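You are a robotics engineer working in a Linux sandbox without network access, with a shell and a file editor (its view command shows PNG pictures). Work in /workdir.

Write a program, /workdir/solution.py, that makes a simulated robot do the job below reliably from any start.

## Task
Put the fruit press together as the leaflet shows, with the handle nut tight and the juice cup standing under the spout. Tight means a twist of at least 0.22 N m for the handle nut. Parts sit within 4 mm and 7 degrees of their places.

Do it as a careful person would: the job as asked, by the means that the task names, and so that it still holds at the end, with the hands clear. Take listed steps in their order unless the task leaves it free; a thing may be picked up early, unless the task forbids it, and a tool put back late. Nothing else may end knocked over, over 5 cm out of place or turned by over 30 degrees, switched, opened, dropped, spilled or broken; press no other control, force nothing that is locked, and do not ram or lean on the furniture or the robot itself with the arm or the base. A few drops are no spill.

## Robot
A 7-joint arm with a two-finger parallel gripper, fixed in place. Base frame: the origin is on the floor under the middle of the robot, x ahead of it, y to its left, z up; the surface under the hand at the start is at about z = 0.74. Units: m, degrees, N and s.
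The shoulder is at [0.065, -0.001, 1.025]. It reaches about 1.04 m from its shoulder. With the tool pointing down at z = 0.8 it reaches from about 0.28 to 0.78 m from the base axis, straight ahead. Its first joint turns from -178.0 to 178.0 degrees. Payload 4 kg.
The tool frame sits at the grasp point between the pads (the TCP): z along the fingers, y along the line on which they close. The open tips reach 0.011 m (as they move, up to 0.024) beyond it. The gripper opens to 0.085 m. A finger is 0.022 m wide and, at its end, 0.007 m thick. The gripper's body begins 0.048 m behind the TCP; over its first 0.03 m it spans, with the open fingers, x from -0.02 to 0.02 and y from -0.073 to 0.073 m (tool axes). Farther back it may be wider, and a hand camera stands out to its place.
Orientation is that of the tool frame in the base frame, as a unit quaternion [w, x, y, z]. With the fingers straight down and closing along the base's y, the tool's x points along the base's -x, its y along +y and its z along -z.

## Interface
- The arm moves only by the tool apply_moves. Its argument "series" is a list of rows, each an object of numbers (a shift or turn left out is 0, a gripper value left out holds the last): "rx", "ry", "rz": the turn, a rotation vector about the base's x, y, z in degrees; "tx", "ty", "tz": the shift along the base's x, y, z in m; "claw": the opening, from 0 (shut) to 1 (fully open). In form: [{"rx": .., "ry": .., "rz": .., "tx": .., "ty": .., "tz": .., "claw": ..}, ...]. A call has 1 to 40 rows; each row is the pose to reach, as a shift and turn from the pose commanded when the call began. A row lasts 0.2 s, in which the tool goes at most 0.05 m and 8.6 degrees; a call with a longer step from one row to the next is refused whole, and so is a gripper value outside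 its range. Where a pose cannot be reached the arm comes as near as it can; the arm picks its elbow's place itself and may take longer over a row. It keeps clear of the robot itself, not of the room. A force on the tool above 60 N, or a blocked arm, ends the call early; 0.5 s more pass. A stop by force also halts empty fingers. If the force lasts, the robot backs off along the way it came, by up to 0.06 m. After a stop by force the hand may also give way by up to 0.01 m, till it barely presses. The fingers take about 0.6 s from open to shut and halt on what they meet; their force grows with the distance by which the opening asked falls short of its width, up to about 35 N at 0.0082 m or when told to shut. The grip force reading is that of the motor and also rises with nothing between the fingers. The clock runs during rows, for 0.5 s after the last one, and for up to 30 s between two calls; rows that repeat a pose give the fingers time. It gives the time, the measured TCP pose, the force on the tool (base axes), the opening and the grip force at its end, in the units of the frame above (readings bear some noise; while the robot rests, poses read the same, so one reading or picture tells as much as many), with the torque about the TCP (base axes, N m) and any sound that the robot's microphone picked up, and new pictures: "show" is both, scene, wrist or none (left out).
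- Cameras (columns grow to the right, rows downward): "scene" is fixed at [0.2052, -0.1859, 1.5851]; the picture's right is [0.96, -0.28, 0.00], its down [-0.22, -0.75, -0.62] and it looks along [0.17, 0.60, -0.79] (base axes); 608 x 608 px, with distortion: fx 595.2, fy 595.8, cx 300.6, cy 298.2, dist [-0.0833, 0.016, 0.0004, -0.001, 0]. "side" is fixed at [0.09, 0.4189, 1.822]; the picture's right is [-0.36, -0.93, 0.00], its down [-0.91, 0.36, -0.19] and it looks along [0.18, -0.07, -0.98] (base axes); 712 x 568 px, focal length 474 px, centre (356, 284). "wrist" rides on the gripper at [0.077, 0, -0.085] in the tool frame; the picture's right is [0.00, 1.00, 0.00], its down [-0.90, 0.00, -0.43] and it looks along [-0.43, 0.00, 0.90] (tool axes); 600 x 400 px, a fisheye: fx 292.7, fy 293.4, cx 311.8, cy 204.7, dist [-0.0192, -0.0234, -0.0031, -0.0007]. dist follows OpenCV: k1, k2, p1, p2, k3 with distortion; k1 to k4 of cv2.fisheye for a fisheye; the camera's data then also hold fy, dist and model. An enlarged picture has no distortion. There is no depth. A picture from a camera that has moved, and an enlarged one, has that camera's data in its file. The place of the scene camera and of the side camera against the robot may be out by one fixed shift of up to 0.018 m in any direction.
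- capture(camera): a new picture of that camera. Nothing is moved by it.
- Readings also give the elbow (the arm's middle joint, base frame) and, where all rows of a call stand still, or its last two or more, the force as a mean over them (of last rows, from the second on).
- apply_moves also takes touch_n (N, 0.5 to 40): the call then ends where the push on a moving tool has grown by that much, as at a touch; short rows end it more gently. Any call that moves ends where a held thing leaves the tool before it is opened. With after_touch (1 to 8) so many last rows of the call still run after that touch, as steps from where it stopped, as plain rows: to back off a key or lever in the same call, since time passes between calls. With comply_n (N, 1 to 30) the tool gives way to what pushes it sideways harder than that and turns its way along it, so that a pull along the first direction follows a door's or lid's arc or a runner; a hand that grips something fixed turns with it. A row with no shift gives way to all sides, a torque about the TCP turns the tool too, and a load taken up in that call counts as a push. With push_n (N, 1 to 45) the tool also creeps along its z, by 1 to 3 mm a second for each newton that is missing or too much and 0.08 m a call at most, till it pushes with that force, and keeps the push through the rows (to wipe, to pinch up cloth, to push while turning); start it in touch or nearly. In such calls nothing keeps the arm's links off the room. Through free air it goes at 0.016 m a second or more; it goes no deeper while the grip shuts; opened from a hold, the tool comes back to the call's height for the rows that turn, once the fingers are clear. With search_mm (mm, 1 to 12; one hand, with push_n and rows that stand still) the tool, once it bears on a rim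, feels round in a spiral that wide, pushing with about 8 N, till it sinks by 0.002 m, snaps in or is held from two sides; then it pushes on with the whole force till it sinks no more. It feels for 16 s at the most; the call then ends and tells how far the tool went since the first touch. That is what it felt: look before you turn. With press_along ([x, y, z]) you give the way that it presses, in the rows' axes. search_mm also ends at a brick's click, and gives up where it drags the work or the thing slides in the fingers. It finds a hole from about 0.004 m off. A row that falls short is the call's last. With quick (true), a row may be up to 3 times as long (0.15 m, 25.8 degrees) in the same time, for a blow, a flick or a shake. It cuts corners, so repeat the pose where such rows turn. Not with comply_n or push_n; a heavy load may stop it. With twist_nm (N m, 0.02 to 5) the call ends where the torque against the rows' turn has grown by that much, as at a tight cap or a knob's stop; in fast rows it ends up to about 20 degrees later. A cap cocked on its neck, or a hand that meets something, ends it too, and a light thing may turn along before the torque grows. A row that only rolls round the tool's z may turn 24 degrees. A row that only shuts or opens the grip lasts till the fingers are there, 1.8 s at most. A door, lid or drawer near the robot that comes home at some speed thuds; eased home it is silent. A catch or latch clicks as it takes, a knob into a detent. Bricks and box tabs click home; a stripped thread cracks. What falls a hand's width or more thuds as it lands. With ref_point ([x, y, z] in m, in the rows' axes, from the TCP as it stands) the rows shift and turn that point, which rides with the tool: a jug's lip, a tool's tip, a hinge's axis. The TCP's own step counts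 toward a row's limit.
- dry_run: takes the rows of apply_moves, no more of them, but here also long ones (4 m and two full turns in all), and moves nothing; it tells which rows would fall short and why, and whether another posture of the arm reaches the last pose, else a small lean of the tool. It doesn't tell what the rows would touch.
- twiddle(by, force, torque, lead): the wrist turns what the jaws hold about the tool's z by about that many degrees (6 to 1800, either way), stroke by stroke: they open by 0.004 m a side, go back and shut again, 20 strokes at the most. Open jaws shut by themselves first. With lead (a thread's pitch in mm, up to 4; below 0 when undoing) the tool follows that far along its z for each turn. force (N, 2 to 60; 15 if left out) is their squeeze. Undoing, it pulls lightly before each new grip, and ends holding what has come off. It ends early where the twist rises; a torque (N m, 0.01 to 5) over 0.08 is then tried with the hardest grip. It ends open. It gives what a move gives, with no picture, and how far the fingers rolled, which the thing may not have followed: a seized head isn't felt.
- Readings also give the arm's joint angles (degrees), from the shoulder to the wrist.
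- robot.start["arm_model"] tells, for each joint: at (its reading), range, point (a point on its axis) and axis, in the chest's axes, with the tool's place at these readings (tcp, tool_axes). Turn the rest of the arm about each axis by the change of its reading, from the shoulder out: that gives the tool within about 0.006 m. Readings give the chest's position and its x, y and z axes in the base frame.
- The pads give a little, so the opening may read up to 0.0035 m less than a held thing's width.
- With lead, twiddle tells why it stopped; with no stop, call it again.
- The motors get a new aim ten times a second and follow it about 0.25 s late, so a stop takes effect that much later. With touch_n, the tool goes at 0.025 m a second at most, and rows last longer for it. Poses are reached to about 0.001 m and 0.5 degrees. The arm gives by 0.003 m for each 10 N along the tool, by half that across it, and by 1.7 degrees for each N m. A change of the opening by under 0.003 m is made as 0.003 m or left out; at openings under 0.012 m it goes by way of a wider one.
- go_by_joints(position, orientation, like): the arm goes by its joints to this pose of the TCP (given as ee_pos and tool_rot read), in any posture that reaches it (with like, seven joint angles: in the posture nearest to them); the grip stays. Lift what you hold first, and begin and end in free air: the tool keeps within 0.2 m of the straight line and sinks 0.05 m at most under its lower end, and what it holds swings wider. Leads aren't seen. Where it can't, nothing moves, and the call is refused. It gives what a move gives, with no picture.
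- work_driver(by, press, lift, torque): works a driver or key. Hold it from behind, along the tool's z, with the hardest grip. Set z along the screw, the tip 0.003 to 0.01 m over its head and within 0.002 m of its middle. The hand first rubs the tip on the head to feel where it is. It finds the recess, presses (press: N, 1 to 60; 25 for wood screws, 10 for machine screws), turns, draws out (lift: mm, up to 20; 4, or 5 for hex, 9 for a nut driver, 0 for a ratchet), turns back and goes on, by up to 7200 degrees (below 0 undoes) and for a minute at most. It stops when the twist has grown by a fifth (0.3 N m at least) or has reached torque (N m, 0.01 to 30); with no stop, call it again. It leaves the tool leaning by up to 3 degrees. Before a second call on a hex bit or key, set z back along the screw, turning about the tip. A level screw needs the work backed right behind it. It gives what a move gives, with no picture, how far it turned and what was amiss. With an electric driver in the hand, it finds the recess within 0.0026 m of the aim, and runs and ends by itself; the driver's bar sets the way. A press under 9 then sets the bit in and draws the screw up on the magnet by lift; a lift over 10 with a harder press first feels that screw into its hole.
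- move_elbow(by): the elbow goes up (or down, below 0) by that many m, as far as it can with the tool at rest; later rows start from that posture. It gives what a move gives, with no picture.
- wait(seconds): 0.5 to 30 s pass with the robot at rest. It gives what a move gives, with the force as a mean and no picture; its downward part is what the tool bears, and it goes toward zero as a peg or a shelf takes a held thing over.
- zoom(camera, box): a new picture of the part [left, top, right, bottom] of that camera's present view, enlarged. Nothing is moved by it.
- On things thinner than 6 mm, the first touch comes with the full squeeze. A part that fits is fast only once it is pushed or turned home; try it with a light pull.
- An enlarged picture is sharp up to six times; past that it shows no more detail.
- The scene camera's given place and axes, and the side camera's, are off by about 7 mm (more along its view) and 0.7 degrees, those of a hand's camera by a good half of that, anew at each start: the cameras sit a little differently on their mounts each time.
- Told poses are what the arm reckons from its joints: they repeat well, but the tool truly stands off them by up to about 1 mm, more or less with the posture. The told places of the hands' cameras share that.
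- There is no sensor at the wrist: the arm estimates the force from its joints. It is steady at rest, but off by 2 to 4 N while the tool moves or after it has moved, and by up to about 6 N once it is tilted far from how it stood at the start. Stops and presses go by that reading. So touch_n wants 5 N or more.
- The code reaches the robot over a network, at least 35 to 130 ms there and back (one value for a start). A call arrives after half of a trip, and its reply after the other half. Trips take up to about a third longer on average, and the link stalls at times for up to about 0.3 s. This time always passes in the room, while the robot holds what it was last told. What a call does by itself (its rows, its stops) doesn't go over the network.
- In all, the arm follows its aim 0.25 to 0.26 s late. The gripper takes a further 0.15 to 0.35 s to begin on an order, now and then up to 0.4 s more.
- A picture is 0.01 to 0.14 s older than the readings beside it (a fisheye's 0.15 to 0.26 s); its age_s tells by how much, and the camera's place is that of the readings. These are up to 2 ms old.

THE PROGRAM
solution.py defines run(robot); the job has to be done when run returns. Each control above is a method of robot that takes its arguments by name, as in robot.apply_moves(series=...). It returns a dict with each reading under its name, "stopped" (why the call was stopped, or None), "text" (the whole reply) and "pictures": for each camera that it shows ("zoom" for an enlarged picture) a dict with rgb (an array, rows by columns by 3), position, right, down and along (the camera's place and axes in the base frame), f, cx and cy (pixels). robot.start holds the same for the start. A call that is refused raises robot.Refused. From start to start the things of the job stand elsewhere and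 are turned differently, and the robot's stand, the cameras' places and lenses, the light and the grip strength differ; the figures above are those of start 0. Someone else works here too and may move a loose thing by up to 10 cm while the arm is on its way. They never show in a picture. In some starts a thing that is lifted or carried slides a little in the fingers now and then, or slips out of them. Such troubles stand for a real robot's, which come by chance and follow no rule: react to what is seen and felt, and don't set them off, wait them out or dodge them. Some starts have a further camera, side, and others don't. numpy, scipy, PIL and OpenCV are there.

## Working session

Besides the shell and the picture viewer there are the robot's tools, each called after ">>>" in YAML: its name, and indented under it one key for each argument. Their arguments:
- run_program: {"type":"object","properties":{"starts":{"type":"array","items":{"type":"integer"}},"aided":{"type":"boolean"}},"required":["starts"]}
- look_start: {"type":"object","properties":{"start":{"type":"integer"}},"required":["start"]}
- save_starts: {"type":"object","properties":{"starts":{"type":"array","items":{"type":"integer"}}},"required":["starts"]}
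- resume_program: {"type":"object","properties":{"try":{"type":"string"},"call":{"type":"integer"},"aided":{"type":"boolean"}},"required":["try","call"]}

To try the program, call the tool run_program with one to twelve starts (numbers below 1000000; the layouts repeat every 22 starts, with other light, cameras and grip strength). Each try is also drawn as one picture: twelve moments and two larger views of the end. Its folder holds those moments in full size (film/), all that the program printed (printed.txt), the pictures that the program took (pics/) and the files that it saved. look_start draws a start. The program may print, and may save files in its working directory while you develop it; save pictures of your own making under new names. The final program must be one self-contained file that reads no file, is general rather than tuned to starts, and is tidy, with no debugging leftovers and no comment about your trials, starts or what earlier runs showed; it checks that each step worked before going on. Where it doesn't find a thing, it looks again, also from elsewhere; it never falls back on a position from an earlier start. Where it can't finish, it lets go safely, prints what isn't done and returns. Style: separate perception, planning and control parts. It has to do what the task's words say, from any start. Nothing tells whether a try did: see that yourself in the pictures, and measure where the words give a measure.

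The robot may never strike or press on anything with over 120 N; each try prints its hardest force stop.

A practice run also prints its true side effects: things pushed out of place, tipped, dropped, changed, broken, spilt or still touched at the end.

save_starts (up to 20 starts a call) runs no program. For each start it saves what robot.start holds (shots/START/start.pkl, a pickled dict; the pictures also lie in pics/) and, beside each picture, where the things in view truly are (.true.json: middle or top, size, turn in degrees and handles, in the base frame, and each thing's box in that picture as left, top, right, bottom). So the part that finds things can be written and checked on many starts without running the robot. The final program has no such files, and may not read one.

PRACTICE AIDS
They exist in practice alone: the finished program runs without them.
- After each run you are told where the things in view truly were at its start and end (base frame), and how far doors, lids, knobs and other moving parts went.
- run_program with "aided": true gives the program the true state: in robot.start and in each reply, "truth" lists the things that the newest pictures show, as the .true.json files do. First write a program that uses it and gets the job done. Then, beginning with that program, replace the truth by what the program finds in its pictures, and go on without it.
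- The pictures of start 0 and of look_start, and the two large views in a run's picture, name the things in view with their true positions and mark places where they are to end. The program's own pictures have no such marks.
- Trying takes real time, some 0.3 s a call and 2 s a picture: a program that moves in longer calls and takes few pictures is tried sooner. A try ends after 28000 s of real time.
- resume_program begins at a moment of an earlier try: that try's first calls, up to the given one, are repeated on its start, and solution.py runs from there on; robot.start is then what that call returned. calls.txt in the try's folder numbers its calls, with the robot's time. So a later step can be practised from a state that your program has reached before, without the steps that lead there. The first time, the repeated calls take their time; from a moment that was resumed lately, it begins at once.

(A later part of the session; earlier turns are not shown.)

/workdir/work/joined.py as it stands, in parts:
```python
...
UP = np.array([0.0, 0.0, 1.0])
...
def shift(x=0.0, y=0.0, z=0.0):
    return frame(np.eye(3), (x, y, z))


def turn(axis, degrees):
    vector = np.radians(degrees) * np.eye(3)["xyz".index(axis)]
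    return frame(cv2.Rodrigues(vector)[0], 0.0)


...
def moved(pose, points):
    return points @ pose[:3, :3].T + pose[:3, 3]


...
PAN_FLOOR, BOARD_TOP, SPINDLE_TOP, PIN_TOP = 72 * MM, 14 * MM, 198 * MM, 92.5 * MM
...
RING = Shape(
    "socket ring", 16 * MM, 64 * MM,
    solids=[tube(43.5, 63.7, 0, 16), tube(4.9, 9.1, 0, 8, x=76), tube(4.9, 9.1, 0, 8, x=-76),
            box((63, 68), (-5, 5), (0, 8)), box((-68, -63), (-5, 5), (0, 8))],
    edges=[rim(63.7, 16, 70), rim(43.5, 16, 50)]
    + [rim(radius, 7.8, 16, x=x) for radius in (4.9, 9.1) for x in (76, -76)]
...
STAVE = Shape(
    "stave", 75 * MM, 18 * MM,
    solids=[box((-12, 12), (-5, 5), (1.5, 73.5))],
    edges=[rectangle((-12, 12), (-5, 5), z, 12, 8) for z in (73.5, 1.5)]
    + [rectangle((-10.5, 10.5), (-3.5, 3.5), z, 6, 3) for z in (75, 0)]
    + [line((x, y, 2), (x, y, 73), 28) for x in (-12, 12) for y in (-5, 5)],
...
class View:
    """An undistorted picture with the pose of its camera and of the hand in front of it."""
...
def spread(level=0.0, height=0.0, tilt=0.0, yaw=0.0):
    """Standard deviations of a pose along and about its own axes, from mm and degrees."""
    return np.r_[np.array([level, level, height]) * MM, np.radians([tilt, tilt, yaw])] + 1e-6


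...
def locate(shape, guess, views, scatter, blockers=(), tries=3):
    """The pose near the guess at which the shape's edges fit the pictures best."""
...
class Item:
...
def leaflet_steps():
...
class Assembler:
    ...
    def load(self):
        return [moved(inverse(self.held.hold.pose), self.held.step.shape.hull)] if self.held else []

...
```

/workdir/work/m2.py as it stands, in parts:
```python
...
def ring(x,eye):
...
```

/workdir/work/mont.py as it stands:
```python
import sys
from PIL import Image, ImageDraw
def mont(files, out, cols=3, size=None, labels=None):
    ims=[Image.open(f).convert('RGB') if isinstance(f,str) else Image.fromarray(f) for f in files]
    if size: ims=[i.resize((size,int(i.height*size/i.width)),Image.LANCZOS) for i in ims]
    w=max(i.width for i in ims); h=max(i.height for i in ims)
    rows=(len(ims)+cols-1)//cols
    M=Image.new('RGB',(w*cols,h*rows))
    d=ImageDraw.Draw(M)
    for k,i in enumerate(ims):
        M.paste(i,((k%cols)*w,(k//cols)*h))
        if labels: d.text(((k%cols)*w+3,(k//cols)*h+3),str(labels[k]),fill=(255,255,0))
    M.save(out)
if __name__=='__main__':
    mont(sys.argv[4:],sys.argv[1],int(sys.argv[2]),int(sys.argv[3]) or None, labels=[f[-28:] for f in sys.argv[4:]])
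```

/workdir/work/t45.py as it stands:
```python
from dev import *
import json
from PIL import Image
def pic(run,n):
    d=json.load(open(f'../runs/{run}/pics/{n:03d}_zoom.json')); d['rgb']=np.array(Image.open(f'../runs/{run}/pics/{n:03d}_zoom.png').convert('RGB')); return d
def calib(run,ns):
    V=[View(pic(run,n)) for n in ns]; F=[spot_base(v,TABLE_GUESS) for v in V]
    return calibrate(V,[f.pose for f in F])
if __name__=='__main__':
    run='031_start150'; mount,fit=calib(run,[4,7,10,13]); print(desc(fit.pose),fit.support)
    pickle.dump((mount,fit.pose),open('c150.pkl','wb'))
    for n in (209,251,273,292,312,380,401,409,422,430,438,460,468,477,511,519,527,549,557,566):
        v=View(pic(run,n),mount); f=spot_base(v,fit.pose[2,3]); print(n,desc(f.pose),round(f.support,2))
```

View /workdir/work/m.png

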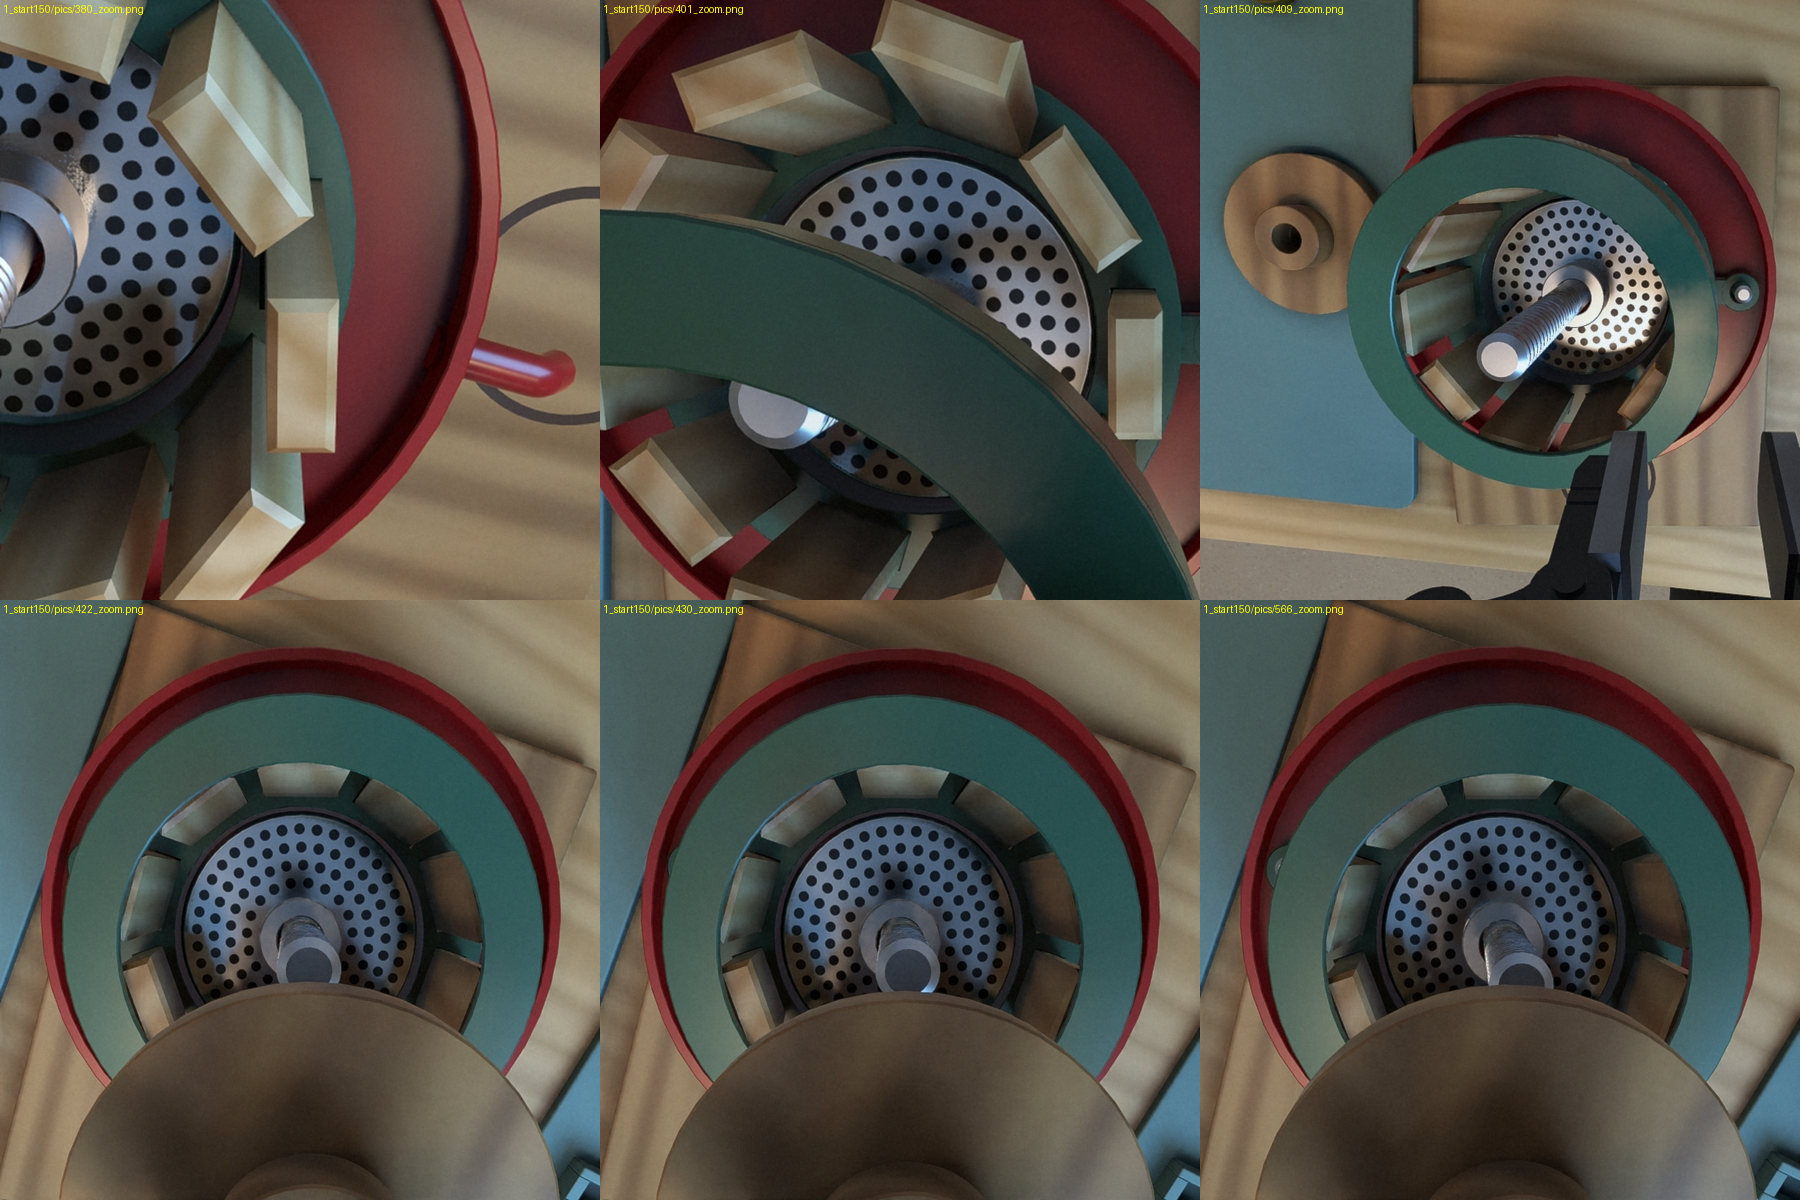

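```bash
cd /workdir/work; cat > t46.py <<'E'
from t45 import *
run='031_start150'; mount,_=pickle.load(open('c150.pkl','rb'))
base=shift(.2419,.4828,.7413)@turn('z',-38.2); ring=base@shift(z=PAN_FLOOR)
slots=[ring@s.seats[0] for s in leaflet_steps() if s.shape is STAVE]
print([ (k,(s[:2,3]*1000).round().tolist()) for k,s in enumerate(slots)])
k=int(np.argmin([np.linalg.norm(s[:2,3]-[.19,.486]) for s in slots])); print('k',k)
fs=[]
for n in (259,264,267,273,284,287,292,304,307,312,372,375,380,400,401,403,409,422):
    v=View(pic(run,n),mount); out=[]
    for j in (k-1,k,k+1):
        s=slots[j%10]; B=Item(RING,ring).solids+[x for i,o in enumerate(slots) if i!=j%10 and n>=400 for x in Item(STAVE,o).solids]
        f=locate(STAVE,s,[v],spread(2.5,1,2,2),B)
        top=moved(f.pose,UP*.075); out.append(f"r_top {np.linalg.norm(top[:2]-base[:2,3])*1000:.1f} z {top[2]*1000:.1f} s{f.support:.2f} n{f.seen:.0f}" if f.support>.55 else '-')
    print(n,' | '.join(out))
E
python3 t46.py; cd ..; p=runs/031_start150/pics; python3 work/mont.py work/m.png 5 340 $p/{209,220,222,224,227,229,231,234,237,245,248,251,253,258,259,261,264,267,273,292}_zoom.png
```

```text
[(0, [283.0, 451.0]), (1, [294.0, 481.0]), (2, [285.0, 512.0]), (3, [260.0, 532.0]), (4, [228.0, 533.0]), (5, [201.0, 515.0]), (6, [190.0, 485.0]), (7, [199.0, 454.0]), (8, [224.0, 434.0]), (9, [256.0, 433.0])]
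k 6
259 r_top 52.5 z 891.3 s0.60 n16 | r_top 45.1 z 892.5 s0.76 n58 | -
264 r_top 52.7 z 892.7 s0.91 n68 | r_top 44.6 z 893.1 s0.87 n89 | -
267 r_top 54.5 z 891.3 s0.90 n46 | r_top 58.8 z 889.0 s0.63 n64 | r_top 60.1 z 891.4 s0.68 n34
273 - | - | -
284 r_top 52.4 z 892.6 s0.88 n99 | r_top 48.0 z 890.2 s0.71 n48 | -
287 r_top 53.7 z 891.1 s0.74 n73 | r_top 52.3 z 891.3 s0.58 n39 | -
292 - | - | -
304 r_top 53.4 z 892.8 s0.88 n72 | r_top 45.7 z 893.1 s0.88 n82 | -
307 r_top 53.5 z 892.2 s0.84 n91 | r_top 45.3 z 892.1 s0.81 n104 | -
312 r_top 53.3 z 892.2 s0.93 n34 | r_top 45.4 z 892.5 s0.94 n94 | r_top 52.0 z 892.9 s0.87 n96
372 r_top 53.2 z 891.0 s0.90 n32 | r_top 46.7 z 893.2 s0.70 n50 | r_top 52.5 z 892.9 s0.87 n87
375 r_top 48.0 z 891.3 s0.70 n47 | r_top 47.4 z 891.2 s0.63 n39 | r_top 49.4 z 892.1 s0.58 n55
380 - | r_top 45.7 z 891.0 s0.84 n41 | r_top 52.5 z 893.1 s0.83 n89
400 - | r_top 45.0 z 892.9 s0.85 n94 | r_top 52.7 z 892.5 s0.80 n100
401 - | r_top 44.8 z 893.4 s0.88 n94 | r_top 52.7 z 892.7 s0.94 n40
403 r_top 52.3 z 892.2 s0.83 n104 | - | -
409 - | r_top 45.4 z 891.0 s0.68 n108 | -
422 - | - | -
```

View /workdir/work/m.png

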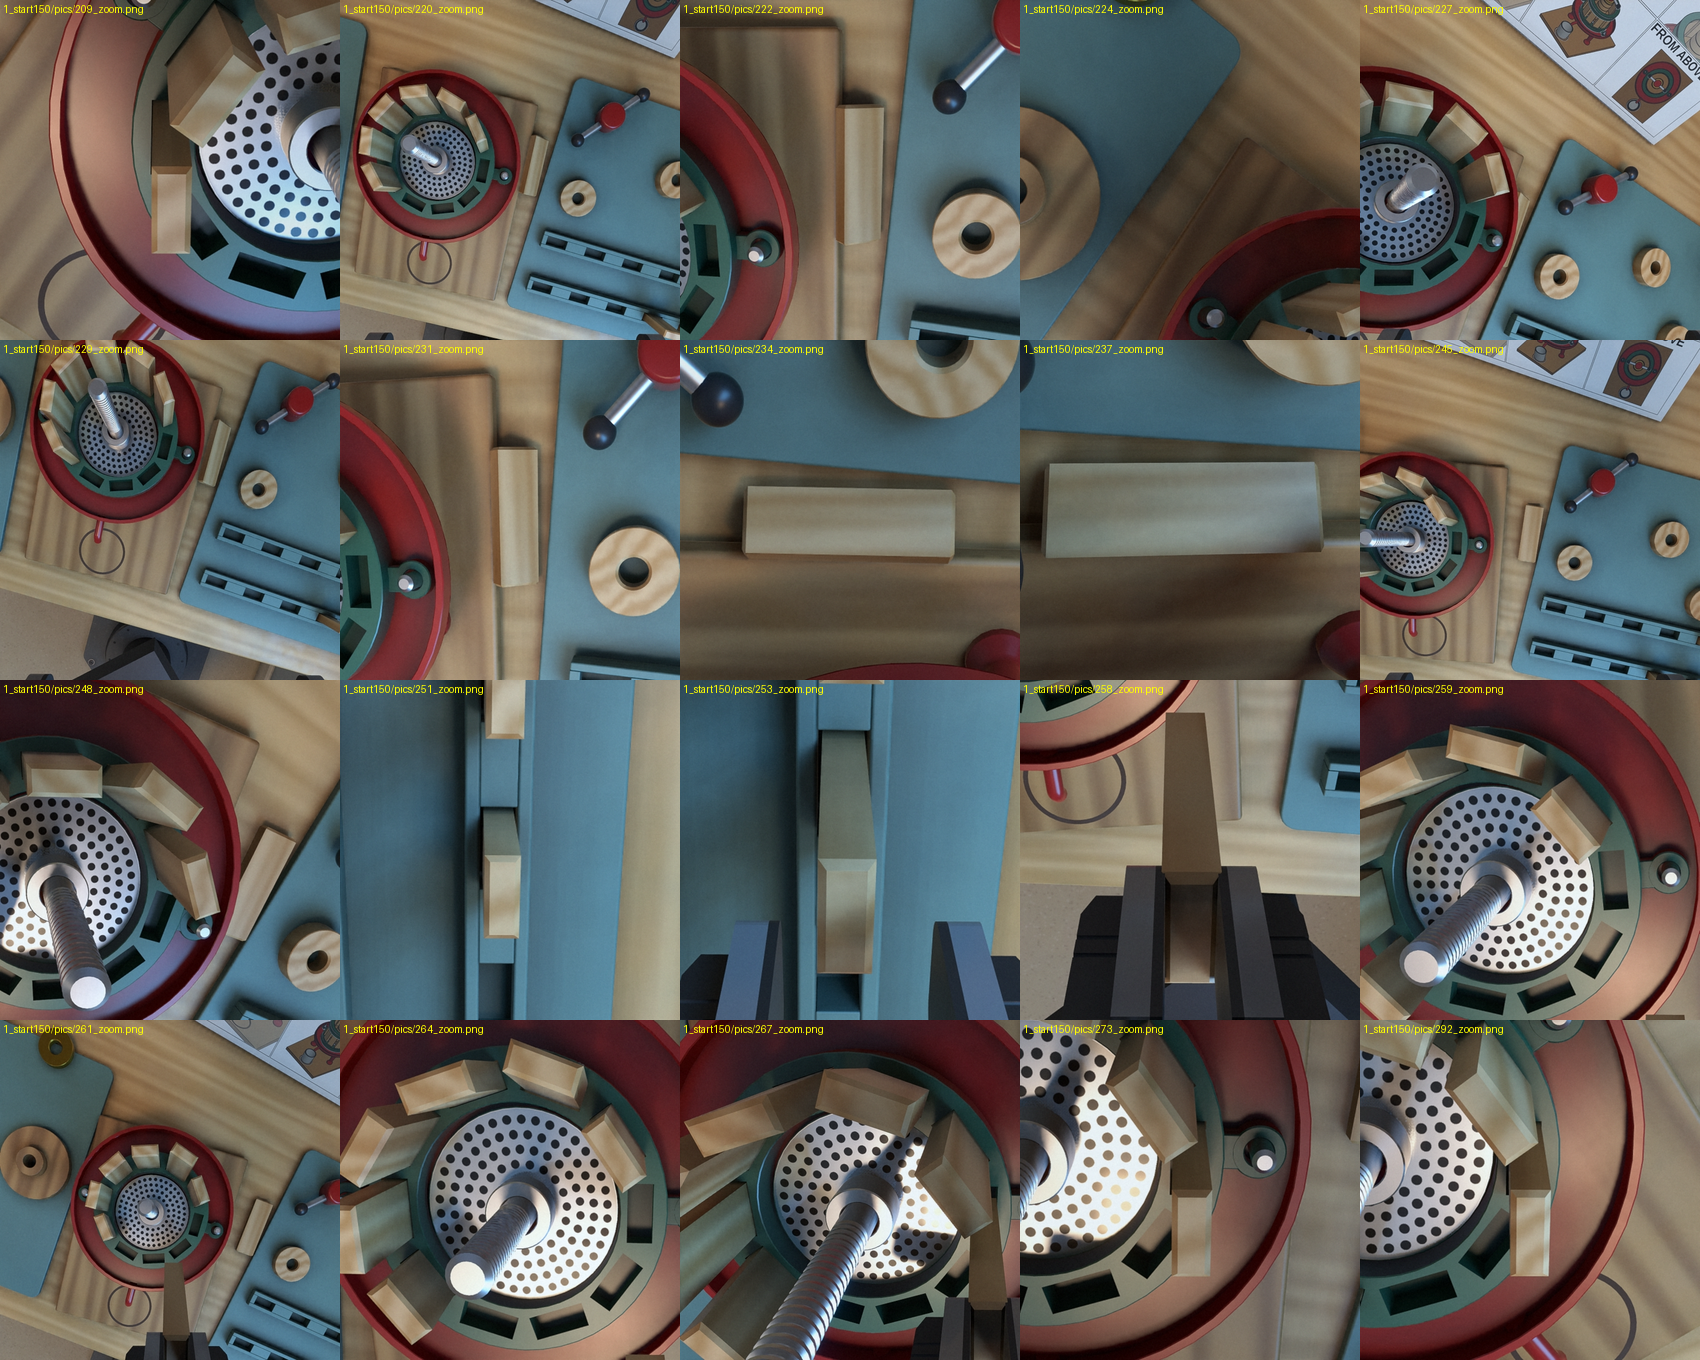

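```bash
cd /workdir; ls; ls runs | tail -15; for s in 20 21 133 136 137 138 140 143 144 148 149 150; do ls runs/031_start$s/pics | grep zoom | tail -1; done; ls runs/031_start20 runs/031_start20/film
```

```text
__pycache__
build.sh
exp.sh
pics
runs
shots
solution.py
src
src_bak1
src_bak2
src_bak3
src_bak4
src_bak5
src_bak6
src_bak7
start0
work
030_start5003
030_start7771
030_start90215
031_start133
031_start136
031_start137
031_start138
031_start140
031_start143
031_start144
031_start148
031_start149
031_start150
031_start20
031_start21
610_zoom.png
603_zoom.png
612_zoom.png
689_zoom.png
607_zoom.png
635_zoom.png
607_zoom.png
612_zoom.png
601_zoom.png
609_zoom.png
608_zoom.png
714_zoom.png
runs/031_start20:
calls.txt
film
film.png
pics
printed.txt
solution.py

runs/031_start20/film:
00_0s.png
01_44s.png
02_91s.png
03_148s.png
04_213s.png
05_305s.png
06_382s.png
07_531s.png
08_739s.png
09_920s.png
10_1087s.png
11_1231s.png
```

```bash
cd /workdir; cat src/h_task.py
```

```text
# ======================================================================================
# Control: the job
# ======================================================================================

class Setback(Exception):
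    """This attempt at a step has failed; another may work."""


class Unfinished(Exception):
    """The job can't be finished."""


# Places to look at, as (metres farther out, degrees to the left) from the press, seen from the robot.
TILES = [(-0.05, -24), (-0.19, -33), (-0.03, -46), (0.18, -30), (0.22, -3), (0.22, 20), (0.15, 38), (-0.02, 27)]

TOUCH, PUSH = 8.0, 16.0     # N
TIGHTENING = 0.8            # N m; the 0.22 asked for, and a margin for the noise of the arm's reading
HOVER = 9 * MM              # so far above its guide a part waits for the last look
ATTEMPTS, STROKES = 20, 60


class Assembler:
    def __init__(self, robot):
        self.arm = Arm(robot)
        self.reach = self.arm.reach
        self.world = self.planner = None
        self.held = None        # the plan for the part in the hand
        self.taken_from = None  # how that part lay before
        self.astray = None      # where a part was last known to be, if it has gone missing
        self.to_do = leaflet_steps()

    # ---- moving

    def move(self, poses, gap=None, rest=False):
        """Go through free air."""
        stopped = self.arm.follow(poses + poses[-1:] * 3 * rest, gap)
        self.check_grip()
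        if stopped:
            raise Setback(f"the arm {stopped}")

    def check_grip(self):
        if self.held and self.arm.gap < self.held.hold.width - 6 * MM:
            name, self.astray, self.held = self.held.step.shape.name, self.held_item.centre, None
            raise Setback(f"the {name} slipped out of the hand")

    @property
    def held_item(self):
        return Item(self.held.step.shape, self.arm.tool @ inverse(self.held.hold.pose))

    @property
    def load(self):
        return [moved(inverse(self.held.hold.pose), self.held.step.shape.hull)] if self.held else []

    def rise(self):
        """Go straight up, gently at first, till the hand and its load pass over everything."""
        top = self.planner.aloft(self.arm.tool, self.load)
        if top[2, 3] > self.arm.tool[2, 3] + 3 * MM:
            clear = raised(self.arm.tool, min(top[2, 3] - self.arm.tool[2, 3], 28 * MM))
            self.move(straight(self.arm.tool, clear, 6 * MM) + straight(clear, top, 30 * MM))

    def travel(self, goal, gap=None):
        """Go over everything to a pose that is high enough itself, and come to rest there."""
        self.rise()
        if not self.held and (abs(self.arm.joints[2]) > 45.0 or abs(self.arm.joints[4]) > 120.0):
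            self.unfold()
        self.move(self.planner.route(self.arm.tool, goal), gap, rest=True)
        if not self.arm.near(self.planner.fenced(goal)):
            self.unfold()
            self.move(self.planner.route(self.arm.tool, goal), gap, rest=True)

    def unfold(self):
        """Bring the arm back to its working posture, high enough for the tool to swing on the way."""
        high = self.reach.within(raised(self.arm.tool, 45 * MM))
        self.move(straight(self.arm.tool, high))
        azimuth = self.reach.azimuth(high[:3, 3])
        self.arm.unfold(self.reach.within(shift(*high[:3, 3]) @ pointing_down(azimuth, SIGHT_LEAN)))
        self.check_grip()
        self.rise()

    def feel(self, *legs, force=TOUCH):
        """Go along (pose, stride) legs, ending at the first touch. Returns whether there was one."""
        poses = [self.arm.tool]
        for goal, stride in legs:
            poses += straight(poses[-1], goal, stride)
        touched = self.arm.follow(poses[1:], touch_n=force)
        self.check_grip()
        return bool(touched)

    # ---- finding the press

    def view_from(self, eye, point, yaw=0.0):
        return self.reach.viewpoint(eye, point, self.arm.seat, yaw)

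    def go_to_view(self, goal):
        """Change between view poses before anything is known about the table."""
        if abs(self.arm.joints[2]) < 30.0 and abs(self.arm.joints[6]) < 140.0 or not self.arm.unfold(goal):
            self.move(self.reach.arc(self.arm.tool, goal), OPEN_GAP, rest=True)

    def pan_guesses(self):
        """Places where the press may stand: from the room's cameras, then from a sweep with the hand's."""
        yield from (red_pan(view, TABLE_GUESS) for view in self.arm.fixed_views())
        ahead = self.reach.azimuth(self.arm.tool[:3, 3])
        for aside in (0.0, 35.0, 70.0, -35.0):
            point = self.reach.point(ahead + aside, 0.55, TABLE_GUESS)
            self.go_to_view(self.view_from(self.reach.point(ahead + aside, 0.45, TABLE_GUESS + 0.48), point))
            yield red_pan(self.arm.look(point, 0.25), TABLE_GUESS)

    def calibrate_at(self, pan):
        """View the press from four sides. That gives both its pose and the wrist camera's true seat."""
        views, fits = [], []
        for yaw, side, slant in ((0, 180, 15), (100, -90, 20), (0, 0, 10), (-100, 90, 20)):
            way = np.cos(np.radians(slant)) * UP + np.sin(np.radians(slant)) * compass(self.reach.azimuth(pan) + side)
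            goal = self.view_from(pan + 0.36 * way, pan, yaw)
            if views:
                self.move(self.reach.arc(self.arm.tool, goal), rest=True)
            else:
                self.go_to_view(goal)
            views.append(self.arm.look(pan, 0.15 if fits else 0.18))
            fits.append(spot_base(views[-1], TABLE_GUESS))
            if fits[-1].support < CONVINCING:
                return None, fits[-1]
            pan = fits[-1].pose[:3, 3] + PAN_FLOOR * UP
        return calibrate(views, [fit.pose for fit in fits])

    def find_press(self):
        for pan in self.pan_guesses():
            for _ in range(2 if pan is not None else 0):
                mount, fit = self.calibrate_at(pan)
                if mount is None:
                    break
                if fit.support > CONVINCING:
                    self.arm.mount, self.world = mount, World(fit.pose)
                    self.planner = Planner(self.world, self.reach)
                    return
        raise Unfinished("the press base wasn't found")

    def find_moved_press(self):
        """Look for the press round where it stood. Returns the view that shows it."""
        world = self.world
        for tile in ((0.0, 0.0), (0.05, 15.0), (0.05, -15.0)):
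            view = self.look_over(self.tile(*tile))
            mounted = [solid.at(inverse(world.base.pose)) for item in world.mounted for solid in item.solids]
            fit = spot_base(view, world.table, mounted)
            if fit.support > CONVINCING:
                world.move_press(world.base, levelled(fit.pose, world.table))
                return view
        raise Unfinished("the press is lost from sight")

    # ---- finding the parts

    def tile(self, outward, leftward):
        centre, reach = self.world.base.centre, self.reach
        return reach.point(reach.azimuth(centre) + leftward, reach.radius(centre) + outward, self.world.table)

    def look_over(self, point):
        """A wide view of the table round the point."""
        point = np.r_[point[:2], self.world.table]
        toward_middle = self.tile(-0.08, 0.0) - point
        share = max(0.15, 1 - 0.3 / max(np.linalg.norm(toward_middle), MM))
        eye = point + share * toward_middle + 0.46 * UP
        self.travel(self.view_from(eye, point), None if self.held else OPEN_GAP)
        return self.arm.look(point, 0.19)

    def survey(self):
        """Look over the table for the parts, the rack and the leaflet."""
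        world, views = self.world, []
        for tile in TILES:
            views.append(self.look_over(self.tile(*tile)))
            found = detect(views[-1], KIT, world.table + 0.75 * MAT_THICKNESS, world.base.solids)
            world.merge([item for item in found if self.planner.at_hand(item)])
        guess = shift(*self.tile(0.2, 0.0)) @ turn("z", self.reach.azimuth(world.base.centre))
        world.leaflet, world.mats = find_leaflet(views, guess), find_mats(views, world)
        world.rack = [RACK.at(item.pose) for item in world.loose_parts(STAVE)]
        self.planner.mark_area()

    def confirm(self, sighting, view):
        """Look at a sighting from nearer and from another side. Returns the part if both views bear it out."""
        self.travel(self.planner.vantage(sighting, view.eye, self.arm.seat))
        found = detect_fallen([view, self.arm.look(sighting.hull, 50 * MM)], sighting.shape, self.world)
        return next((item for item in found if item.quality > 0.55 and self.planner.at_hand(item)), None)

    def search_points(self):
        """Places to look at that cover all sides of the press, the mats and the table round them."""
        points = [self.world.base.centre + 0.12 * compass(side) for side in range(0, 360, 90)]
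        for point in chain((self.tile(*tile) for tile in TILES), *(mat.corners for mat in self.world.mats)):
            if min(np.linalg.norm((point - other)[:2]) for other in points) > 0.09:
                points.append(point)
        return sorted(points, key=self.reach.azimuth)

    def search(self, shape):
        """Look for a part: round where it went astray if that is known, or else all over the table."""
        points = self.search_points()
        if self.astray is not None:
            points = [self.astray] + sorted(points, key=lambda point: np.linalg.norm((point - self.astray)[:2]))[:5]
        self.astray = None
        for point in points:
            view = self.look_over(point)
            for sighting in apart_in(view, filter(self.planner.at_hand, detect_fallen([view], shape, self.world)))[:3]:
                item = self.confirm(sighting, view)
                if item:
                    self.world.loose.append(item)
                    return

    # ---- measuring

    def refit(self, item, views, slack):
        """Bring a part's pose up to date. False if the last view doesn't show it there."""
        fit = relocate(item, views, self.world.blockers(item.centre, without=item), slack)
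        if fit.support < CONVINCING:
            return False
        item.pose = fit.pose
        if item in self.world.mounted:
            item.pose = swung(item.pose, item.pose[:3, 2], UP, item.centre)
        return True

    def refit_held(self, margin=-1.0):
        """Measure how the part sits in the fingers. False unless that beats its known pose by the margin."""
        view = self.arm.look(self.held_item.hull, 6 * MM)
        item, blockers = self.held_item, self.world.blockers(self.held_item.centre)
        to_beat = max(CONVINCING, assess(item.shape, item.pose, [view], blockers).support + margin)
        fit = locate_held(item.shape, self.held.hold.pose, view, blockers)
        if fit.support > to_beat:
            self.held.hold = replace(self.held.hold, pose=rigid(inverse(fit.pose) @ view.tool))
        return fit.support > to_beat

    def refit_press(self, shape, views):
        """Bring the press's pose up to date by one of its parts. False if that isn't where it was."""
        self.world.level_press()
        anchor = self.world.anchor(shape)
        blockers = self.world.blockers(anchor.centre, without=anchor) + self.held_item.solids
        fit = locate(shape, anchor.pose, views, spread(1.5, 0.5, 0.1, 0.7), blockers, tries=2)
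        if fit.seen < 40:       # the hand and its load hide it, so the last look still stands
            return len(views) > 1
        if fit.support > 0.8 * CONVINCING:
            self.world.move_press(anchor, fit.pose)
        return fit.support > 0.8 * CONVINCING

    def inspect(self, item, from_aside=False):
        """Draw the hand back and measure a part that it has let go of."""
        if from_aside:
            self.travel(self.planner.vantage(item, self.arm.eye, self.arm.seat))
        else:
            self.travel(self.planner.standoff(self.arm.tool))
        view = self.arm.look(item.hull, 25 * MM)
        if item.shape is NUT:
            item.pose = best_yaw(NUT, item.pose, view)[0]
        return locate(item.shape, item.pose, [view], spread(1, 1, 1.5, 1.5), self.world.blockers(item.centre, item))

    # ---- picking up

    def choose(self, step):
        """A loose part for the step or else one that is in its way, with a plan for it."""
        world = self.world
        for _ in range(4):
            if self.astray is not None or not world.loose_parts(step.shape):
                self.search(step.shape)
            items = sorted(world.loose_parts(step.shape), key=self.planner.lateness)
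            for item in chain(items, *map(world.neighbours, items)):
                plan = self.planner.fetching(item, step, self.arm.tool)
                if plan:
                    return item, plan
            if items:
                self.lose(items[0])
        raise Unfinished(f"there is no {step.shape.name} that the hand can get at")

    def lose(self, item):
        self.world.loose.remove(item)
        self.astray = item.centre

    def approach(self, item, plan, replan):
        """Bring the open hand to just above a part, looking at it twice on the way. Returns the final plan."""
        arm, planner, name = self.arm, self.planner, item.shape.name
        self.travel(planner.standoff(item.pose @ plan.hold.pose), plan.hold.opening)
        views = [arm.look(item.hull, 20 * MM)]
        if not self.refit(item, views, 3.0):
            raise Setback(f"the {name} isn't where it was seen")
        plan = replan()
        if plan is None:
            raise Setback(f"the {name} can't be taken as planned")
        grip = item.pose @ plan.hold.pose
        if turn_between(arm.tool, grip) > 10.0 or abs(arm.gap - plan.hold.opening) > 5 * MM:
            self.travel(planner.standoff(grip), plan.hold.opening)
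        hover = backed_off(grip, plan.hold.depth + 12 * MM)
        if planner.outside(item.centre) < 0.0:
            self.move(straight(arm.tool, hover, 25 * MM), rest=True)
        elif self.feel((hover, 5 * MM), force=PUSH):    # what stands round the mats is less well known
            raise Setback(f"the hand met something on the way down to the {name}")
        views.append(arm.look(item.hull))
        if not self.refit(item, views, 1.5):
            self.move(straight(arm.tool, planner.standoff(grip)))
            raise Setback(f"the {name} isn't where it was seen")
        return plan

    def grip(self, item, hold):
        """Go down over the part and close on it. Returns the hold as it has turned out."""
        arm, grip = self.arm, item.pose @ hold.pose
        advance = (tip_reach(hold.width) - tip_reach(arm.gap)) * -grip[2, 2]     # of the tips as they close
        legs = [(backed_off(grip, hold.depth + 4 * MM), 5 * MM), (backed_off(grip, 4 * MM), 4 * MM), (grip, 2 * MM)]
        if self.feel(*legs, *[(raised(grip, -advance - 4 * MM), 1.5 * MM)] * hold.grounded):
            if arm.tool[2, 3] + advance - grip[2, 3] > 0.45 * hold.depth:
                self.move(straight(arm.tool, backed_off(grip, hold.depth + 12 * MM), 6 * MM))
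                raise Setback(f"the fingers met something on the way down to the {item.shape.name}")
            self.move([raised(arm.tool, advance + 0.5 * MM)])
        arm.set_gap(0.0)
        if not -5 * MM < arm.gap - hold.width < 3 * MM:
            arm.set_gap(hold.opening)
            raise Setback(f"the fingers didn't close on the {item.shape.name}")
        pose = inverse(item.pose) @ arm.tool
        return replace(hold, pose=pose @ shift(y=(inverse(pose) @ hold.pose)[1, 3]))    # the jaws centre the part

    def pick(self, step):
        item, plan = self.choose(step)
        try:
            plan = self.approach(item, plan, lambda: self.planner.transfer(item, plan.step, self.arm.tool))
            self.held = replace(plan, hold=self.grip(item, plan.hold))
        except Setback:
            self.world.misses.append(item.pose @ plan.hold.pose)
            self.lose(item)
            raise
        self.world.loose.remove(item)
        self.taken_from = item.pose
        way_out = self.planner.way_from_under_pan(item)
        if way_out.any():
            lifted = raised(self.arm.tool, 3 * MM)
            self.feel((lifted, 2 * MM), (shift(*way_out) @ lifted, 4 * MM))

    # ---- putting down

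    def seat_pose(self):
        return self.planner.anchor_pose(self.held.step) @ self.held.seat

    def tool_over_seat(self, height=0.0):
        """The tool pose that has the held part this high above its seat."""
        return raised(self.seat_pose(), height) @ self.held.hold.pose

    def height_over_seat(self):
        return self.arm.tool[2, 3] - self.tool_over_seat()[2, 3]

    def outside(self, tool):
        """The pose moved out in front of the press by as much as the step's part slides in."""
        return shift(*(-self.held.step.slide * self.planner.anchor_pose(self.held.step)[:3, 1])) @ tool

    def look_at_seat(self, earlier=()):
        """Measure the held part, then the press. Returns the view of that, or None if it isn't where it was."""
        step = self.held.step
        if earlier:     # down at the press the part is in shadow, so only a clear slide counts
            self.refit_held(margin=0.2)
        elif not self.refit_held():
            raise Setback(f"it isn't clear how the {step.shape.name} sits in the hand")
        view = self.arm.look(moved(self.world.anchor(step.anchor).pose, step.anchor.edges[0][::5, :3]), 4 * MM)
        return view if self.refit_press(step.anchor, [*earlier, view]) else None

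    def line_up(self):
        """Bring the held part to just above where it goes in."""
        step = self.held.step
        for _ in range(4):
            self.travel(self.planner.standoff(self.tool_over_seat(), self.load))
            planned = self.tool_over_seat()
            view = self.look_at_seat()
            if view is None:
                self.find_moved_press()
            now = self.tool_over_seat()
            if distance(planned, now) > 3 * MM or turn_between(planned, now) > 3.0:
                self.held = self.planner.placing(step, self.held.hold) or self.held
            if view is None or turn_between(self.arm.tool, self.tool_over_seat()) > 20.0:
                continue
            hover = self.outside(self.tool_over_seat(step.entry + HOVER))
            above = self.reach.within(raised(hover, max(self.arm.tool[2, 3] - hover[2, 3] - 15 * MM, 0.0)))
            self.move(straight(self.arm.tool, above, 20 * MM) + straight(above, hover, 20 * MM), rest=True)
            if self.look_at_seat([view]):
                return
        raise Setback(f"the {step.shape.name} couldn't be lined up")

    def lower(self):
        """Take the part down into its seat. False if it is held up on the way."""
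        step, drop = self.held.step, self.held.drop
        end = drop if drop else -2 * MM
        legs = [(step.entry + HOVER, MM), (step.entry + 4 * MM, 3 * MM), (step.entry - 5 * MM, 1.5 * MM),
                (end + 5 * MM, 5 * MM)]
        legs = [leg for leg in legs if leg[0] > end + 4 * MM] + [(end, 1.5 * MM)]
        self.feel(*((self.tool_over_seat(height), stride) for height, stride in legs), force=PUSH)
        return self.height_over_seat() < drop + 3.5 * MM

    def work_in(self):
        """Feel for the hole with a part that is held up at its rim. False if it still doesn't go home."""
        if self.held.step.drop or self.height_over_seat() > self.held.step.entry + 3 * MM:
            return False
        self.arm.feel_for_hole(10.0, 3 * MM)
        self.check_grip()
        return self.height_over_seat() < 3.5 * MM

    def slide_in(self):
        """Touch down in front of the seat and skim sideways into it. False if something is in the way."""
        self.feel((self.outside(self.tool_over_seat(4 * MM)), 3 * MM),
                  (self.outside(self.tool_over_seat(-3 * MM)), 1.5 * MM))
        skim = self.height_over_seat() + 1.5 * MM
        if skim > 5 * MM or self.feel((self.outside(self.tool_over_seat(skim)), 2 * MM),
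                                      (self.tool_over_seat(skim), 3 * MM)):
            return False
        self.feel((self.tool_over_seat(skim - 2.5 * MM), 1.5 * MM))
        return True

    def let_go(self):
        plan, self.held = self.held, None
        self.arm.set_gap(plan.hold.width + RELEASE_ROOM)

    def set_aside(self):
        """Put the held part down on a free spot of the table, or else back where it was taken from."""
        if self.held.step.anchor:
            shape, hold = self.held.step.shape, self.held.hold
            plans = filter(None, (self.planner.placing(parking, hold) for parking in self.planner.parkings(shape)))
            self.held = next(plans, replace(self.held, step=Step(shape, [], 0.0, anchor=None), seat=self.taken_from))
        self.travel(self.planner.standoff(self.tool_over_seat(), self.load))
        self.refit_held()
        self.move(straight(self.arm.tool, self.reach.within(self.tool_over_seat(0.08)), 20 * MM))
        self.feel((self.tool_over_seat(10 * MM), 5 * MM), (self.tool_over_seat(-8 * MM), 1.5 * MM))
        self.world.loose.append(self.held_item)
        self.let_go()

    def place(self):
        """Put the held part in its seat, and see that it sits there."""
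        step = self.held.step
        for again in range(3):
            self.line_up()
            if self.slide_in() if step.slide else self.lower() or again and self.work_in():
                break
            print(f"The {step.shape.name} was held up {self.height_over_seat() / MM:.0f} mm above its seat.")
        else:
            raise Setback(f"the {step.shape.name} doesn't go in")
        item = Item(step.shape, self.seat_pose())
        if step.twist:
            self.wind(item, step.twist)
        self.let_go()
        if not any(sits_as(item, self.inspect(item, from_aside)) for from_aside in (False, True, True)):
            self.astray = item.centre
            raise Setback(f"the {item.shape.name} doesn't sit in its place")
        self.world.mounted.append(item)

    # ---- screwing the nut down

    def travel_left(self, nut):
        return nut.pose[2, 3] - self.world.table - STACK[-1]

    def wind(self, nut, angle):
        """Turn the gripped nut clockwise, leaning on it lightly. Returns whether the twist stopped it."""
        start, hold = nut.pose, inverse(nut.pose) @ self.arm.tool
        turns = steps(0.0, angle, 8.0 if self.travel_left(nut) > 3 * MM else 2.5)[1:]
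        poses = [raised(start @ turn("z", -by), -THREAD_PITCH * by / 360) for by in turns]
        stopped = self.arm.follow([raised(pose, -1.2 * MM) @ hold for pose in poses], twist_nm=TIGHTENING)
        nut.pose = min(poses, key=lambda pose: turn_between(pose @ hold, self.arm.tool))
        return bool(stopped)

    def stroke(self, nut):
        """Turn the nut on by one grip. Returns whether it stood still against the full twist."""
        plan = self.planner.stroke(nut)
        if plan is None:
            raise Unfinished("the hand can't get at the handle nut")
        plan = self.approach(nut, plan, lambda: self.planner.stroke(nut))
        self.grip(nut, plan.hold)
        before = nut.pose
        resisted = self.wind(nut, plan.step.twist)
        self.arm.set_gap(plan.hold.opening)
        if resisted or self.travel_left(nut) < 1.5 * MM:
            self.inspect(nut)
        return resisted and abs(wrapped(bearing(nut.pose[:3, 0]) - bearing(before[:3, 0]), NUT.period)) < 10.0

    def tighten(self):
        nut = self.world.anchor(NUT)
        for _ in range(STROKES):
            try:
                if self.stroke(nut):
                    if self.travel_left(nut) > 3 * MM:
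                        raise Unfinished("the handle nut jams before it is down")
                    return
            except Setback as setback:
                print(f"Trying again: {setback}.")
                nut.pose = best_yaw(NUT, nut.pose, self.find_moved_press())[0]
        raise Unfinished("the handle nut doesn't get tight")

    # ---- the job

    def carry_out(self, step):
        for _ in range(ATTEMPTS):
            try:
                if self.held:
                    self.set_aside()
                self.pick(step)
                if self.held.step is step:
                    return self.place()
            except Setback as setback:
                print(f"Trying again: {setback}.")
        raise Unfinished(f"the {step.shape.name} couldn't be put in its place")

    def assemble(self):
        self.find_press()
        self.survey()
        while self.to_do:
            step = self.planner.next_step(self.to_do)
            self.carry_out(step)
            if step.shape is NUT:
                self.tighten()
            self.to_do.remove(step)

    def withdraw(self):
        """Put down whatever is in the hand, and take the hand clear."""
        with suppress(Setback, self.arm.robot.Refused):
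            if self.held:
                self.set_aside()
        with suppress(Setback, self.arm.robot.Refused):
            if self.held:
                fall = self.planner.lowest(self.arm.tool, self.load) - self.world.table
                self.feel((raised(self.arm.tool, -fall), 4 * MM))
                self.let_go()
            if self.planner:
                self.move(straight(self.arm.tool, self.planner.standoff(self.arm.tool), 10 * MM))
                self.rise()


def run(robot):
    assembler = Assembler(robot)
    try:
        assembler.assemble()
        print("The press is assembled, the handle nut is tight and the cup stands under the spout.")
    except (Unfinished, Setback, robot.Refused) as reason:
        print(f"Stopped: {reason}.")
        print("Not done:", ", ".join(step.shape.name for step in assembler.to_do))
    assembler.withdraw()
```

```bash
cd /workdir; F=""; for s in 20 21 133 136 137 138 140 143 144 148 149 150; do F="$F runs/031_start$s/pics/$(ls runs/031_start$s/pics | grep 'zoom.png' | tail -1)"; done; python3 work/mont.py work/m.png 4 400 $F; F=""; for s in 20 21 133 136 137 138 140 143 144 148 149 150; do F="$F $(ls runs/031_start$s/film/11_*)"; done; python3 work/mont.py work/m2.png 4 450 $F; for s in 20 21 133 136 137 138 140 143 144 148 149; do echo $s; tail -12 runs/031_start$s/calls.txt | cut -c1-150 | grep -i twist; done; grep -c . runs/031_start20/calls.txt; cat runs/031_start150/printed.txt
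```

```text
20
21
133
136
137
138
140
143
144
148
149
556
Trying again: the stave slipped out of the hand.
Trying again: the fingers met something on the way down to the stave.
Trying again: the top hoop isn't where it was seen.
The pressing plate was held up 51 mm above its seat.
The pressing plate was held up 49 mm above its seat.
The pressing plate was held up 50 mm above its seat.
Trying again: the pressing plate doesn't go in.
The pressing plate was held up 49 mm above its seat.
The pressing plate was held up 49 mm above its seat.
The pressing plate was held up 49 mm above its seat.
Trying again: the pressing plate doesn't go in.
Trying again: the pressing plate slipped out of the hand.
The pressing plate was held up 49 mm above its seat.
The pressing plate was held up 49 mm above its seat.
The pressing plate was held up 49 mm above its seat.
Trying again: the pressing plate doesn't go in.
The pressing plate was held up 49 mm above its seat.
The pressing plate was held up 49 mm above its seat.
The pressing plate was held up 49 mm above its seat.
Trying again: the pressing plate doesn't go in.
Trying again: the pressing plate slipped out of the hand.
Trying again: the fingers didn't close on the pressing plate.
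Trying again: the fingers didn't close on the pressing plate.
Trying again: the fingers didn't close on the pressing plate.
Trying again: the fingers didn't close on the pressing plate.
Trying again: the fingers didn't close on the pressing plate.
Trying again: the pressing plate isn't where it was seen.
Trying again: the fingers didn't close on the pressing plate.
Trying again: the pressing plate isn't where it was seen.
Stopped: there is no pressing plate that the hand can get at.
Not done: pressing plate, spacer block, spacer block, spacer block, washer, handle nut, juice cup
```

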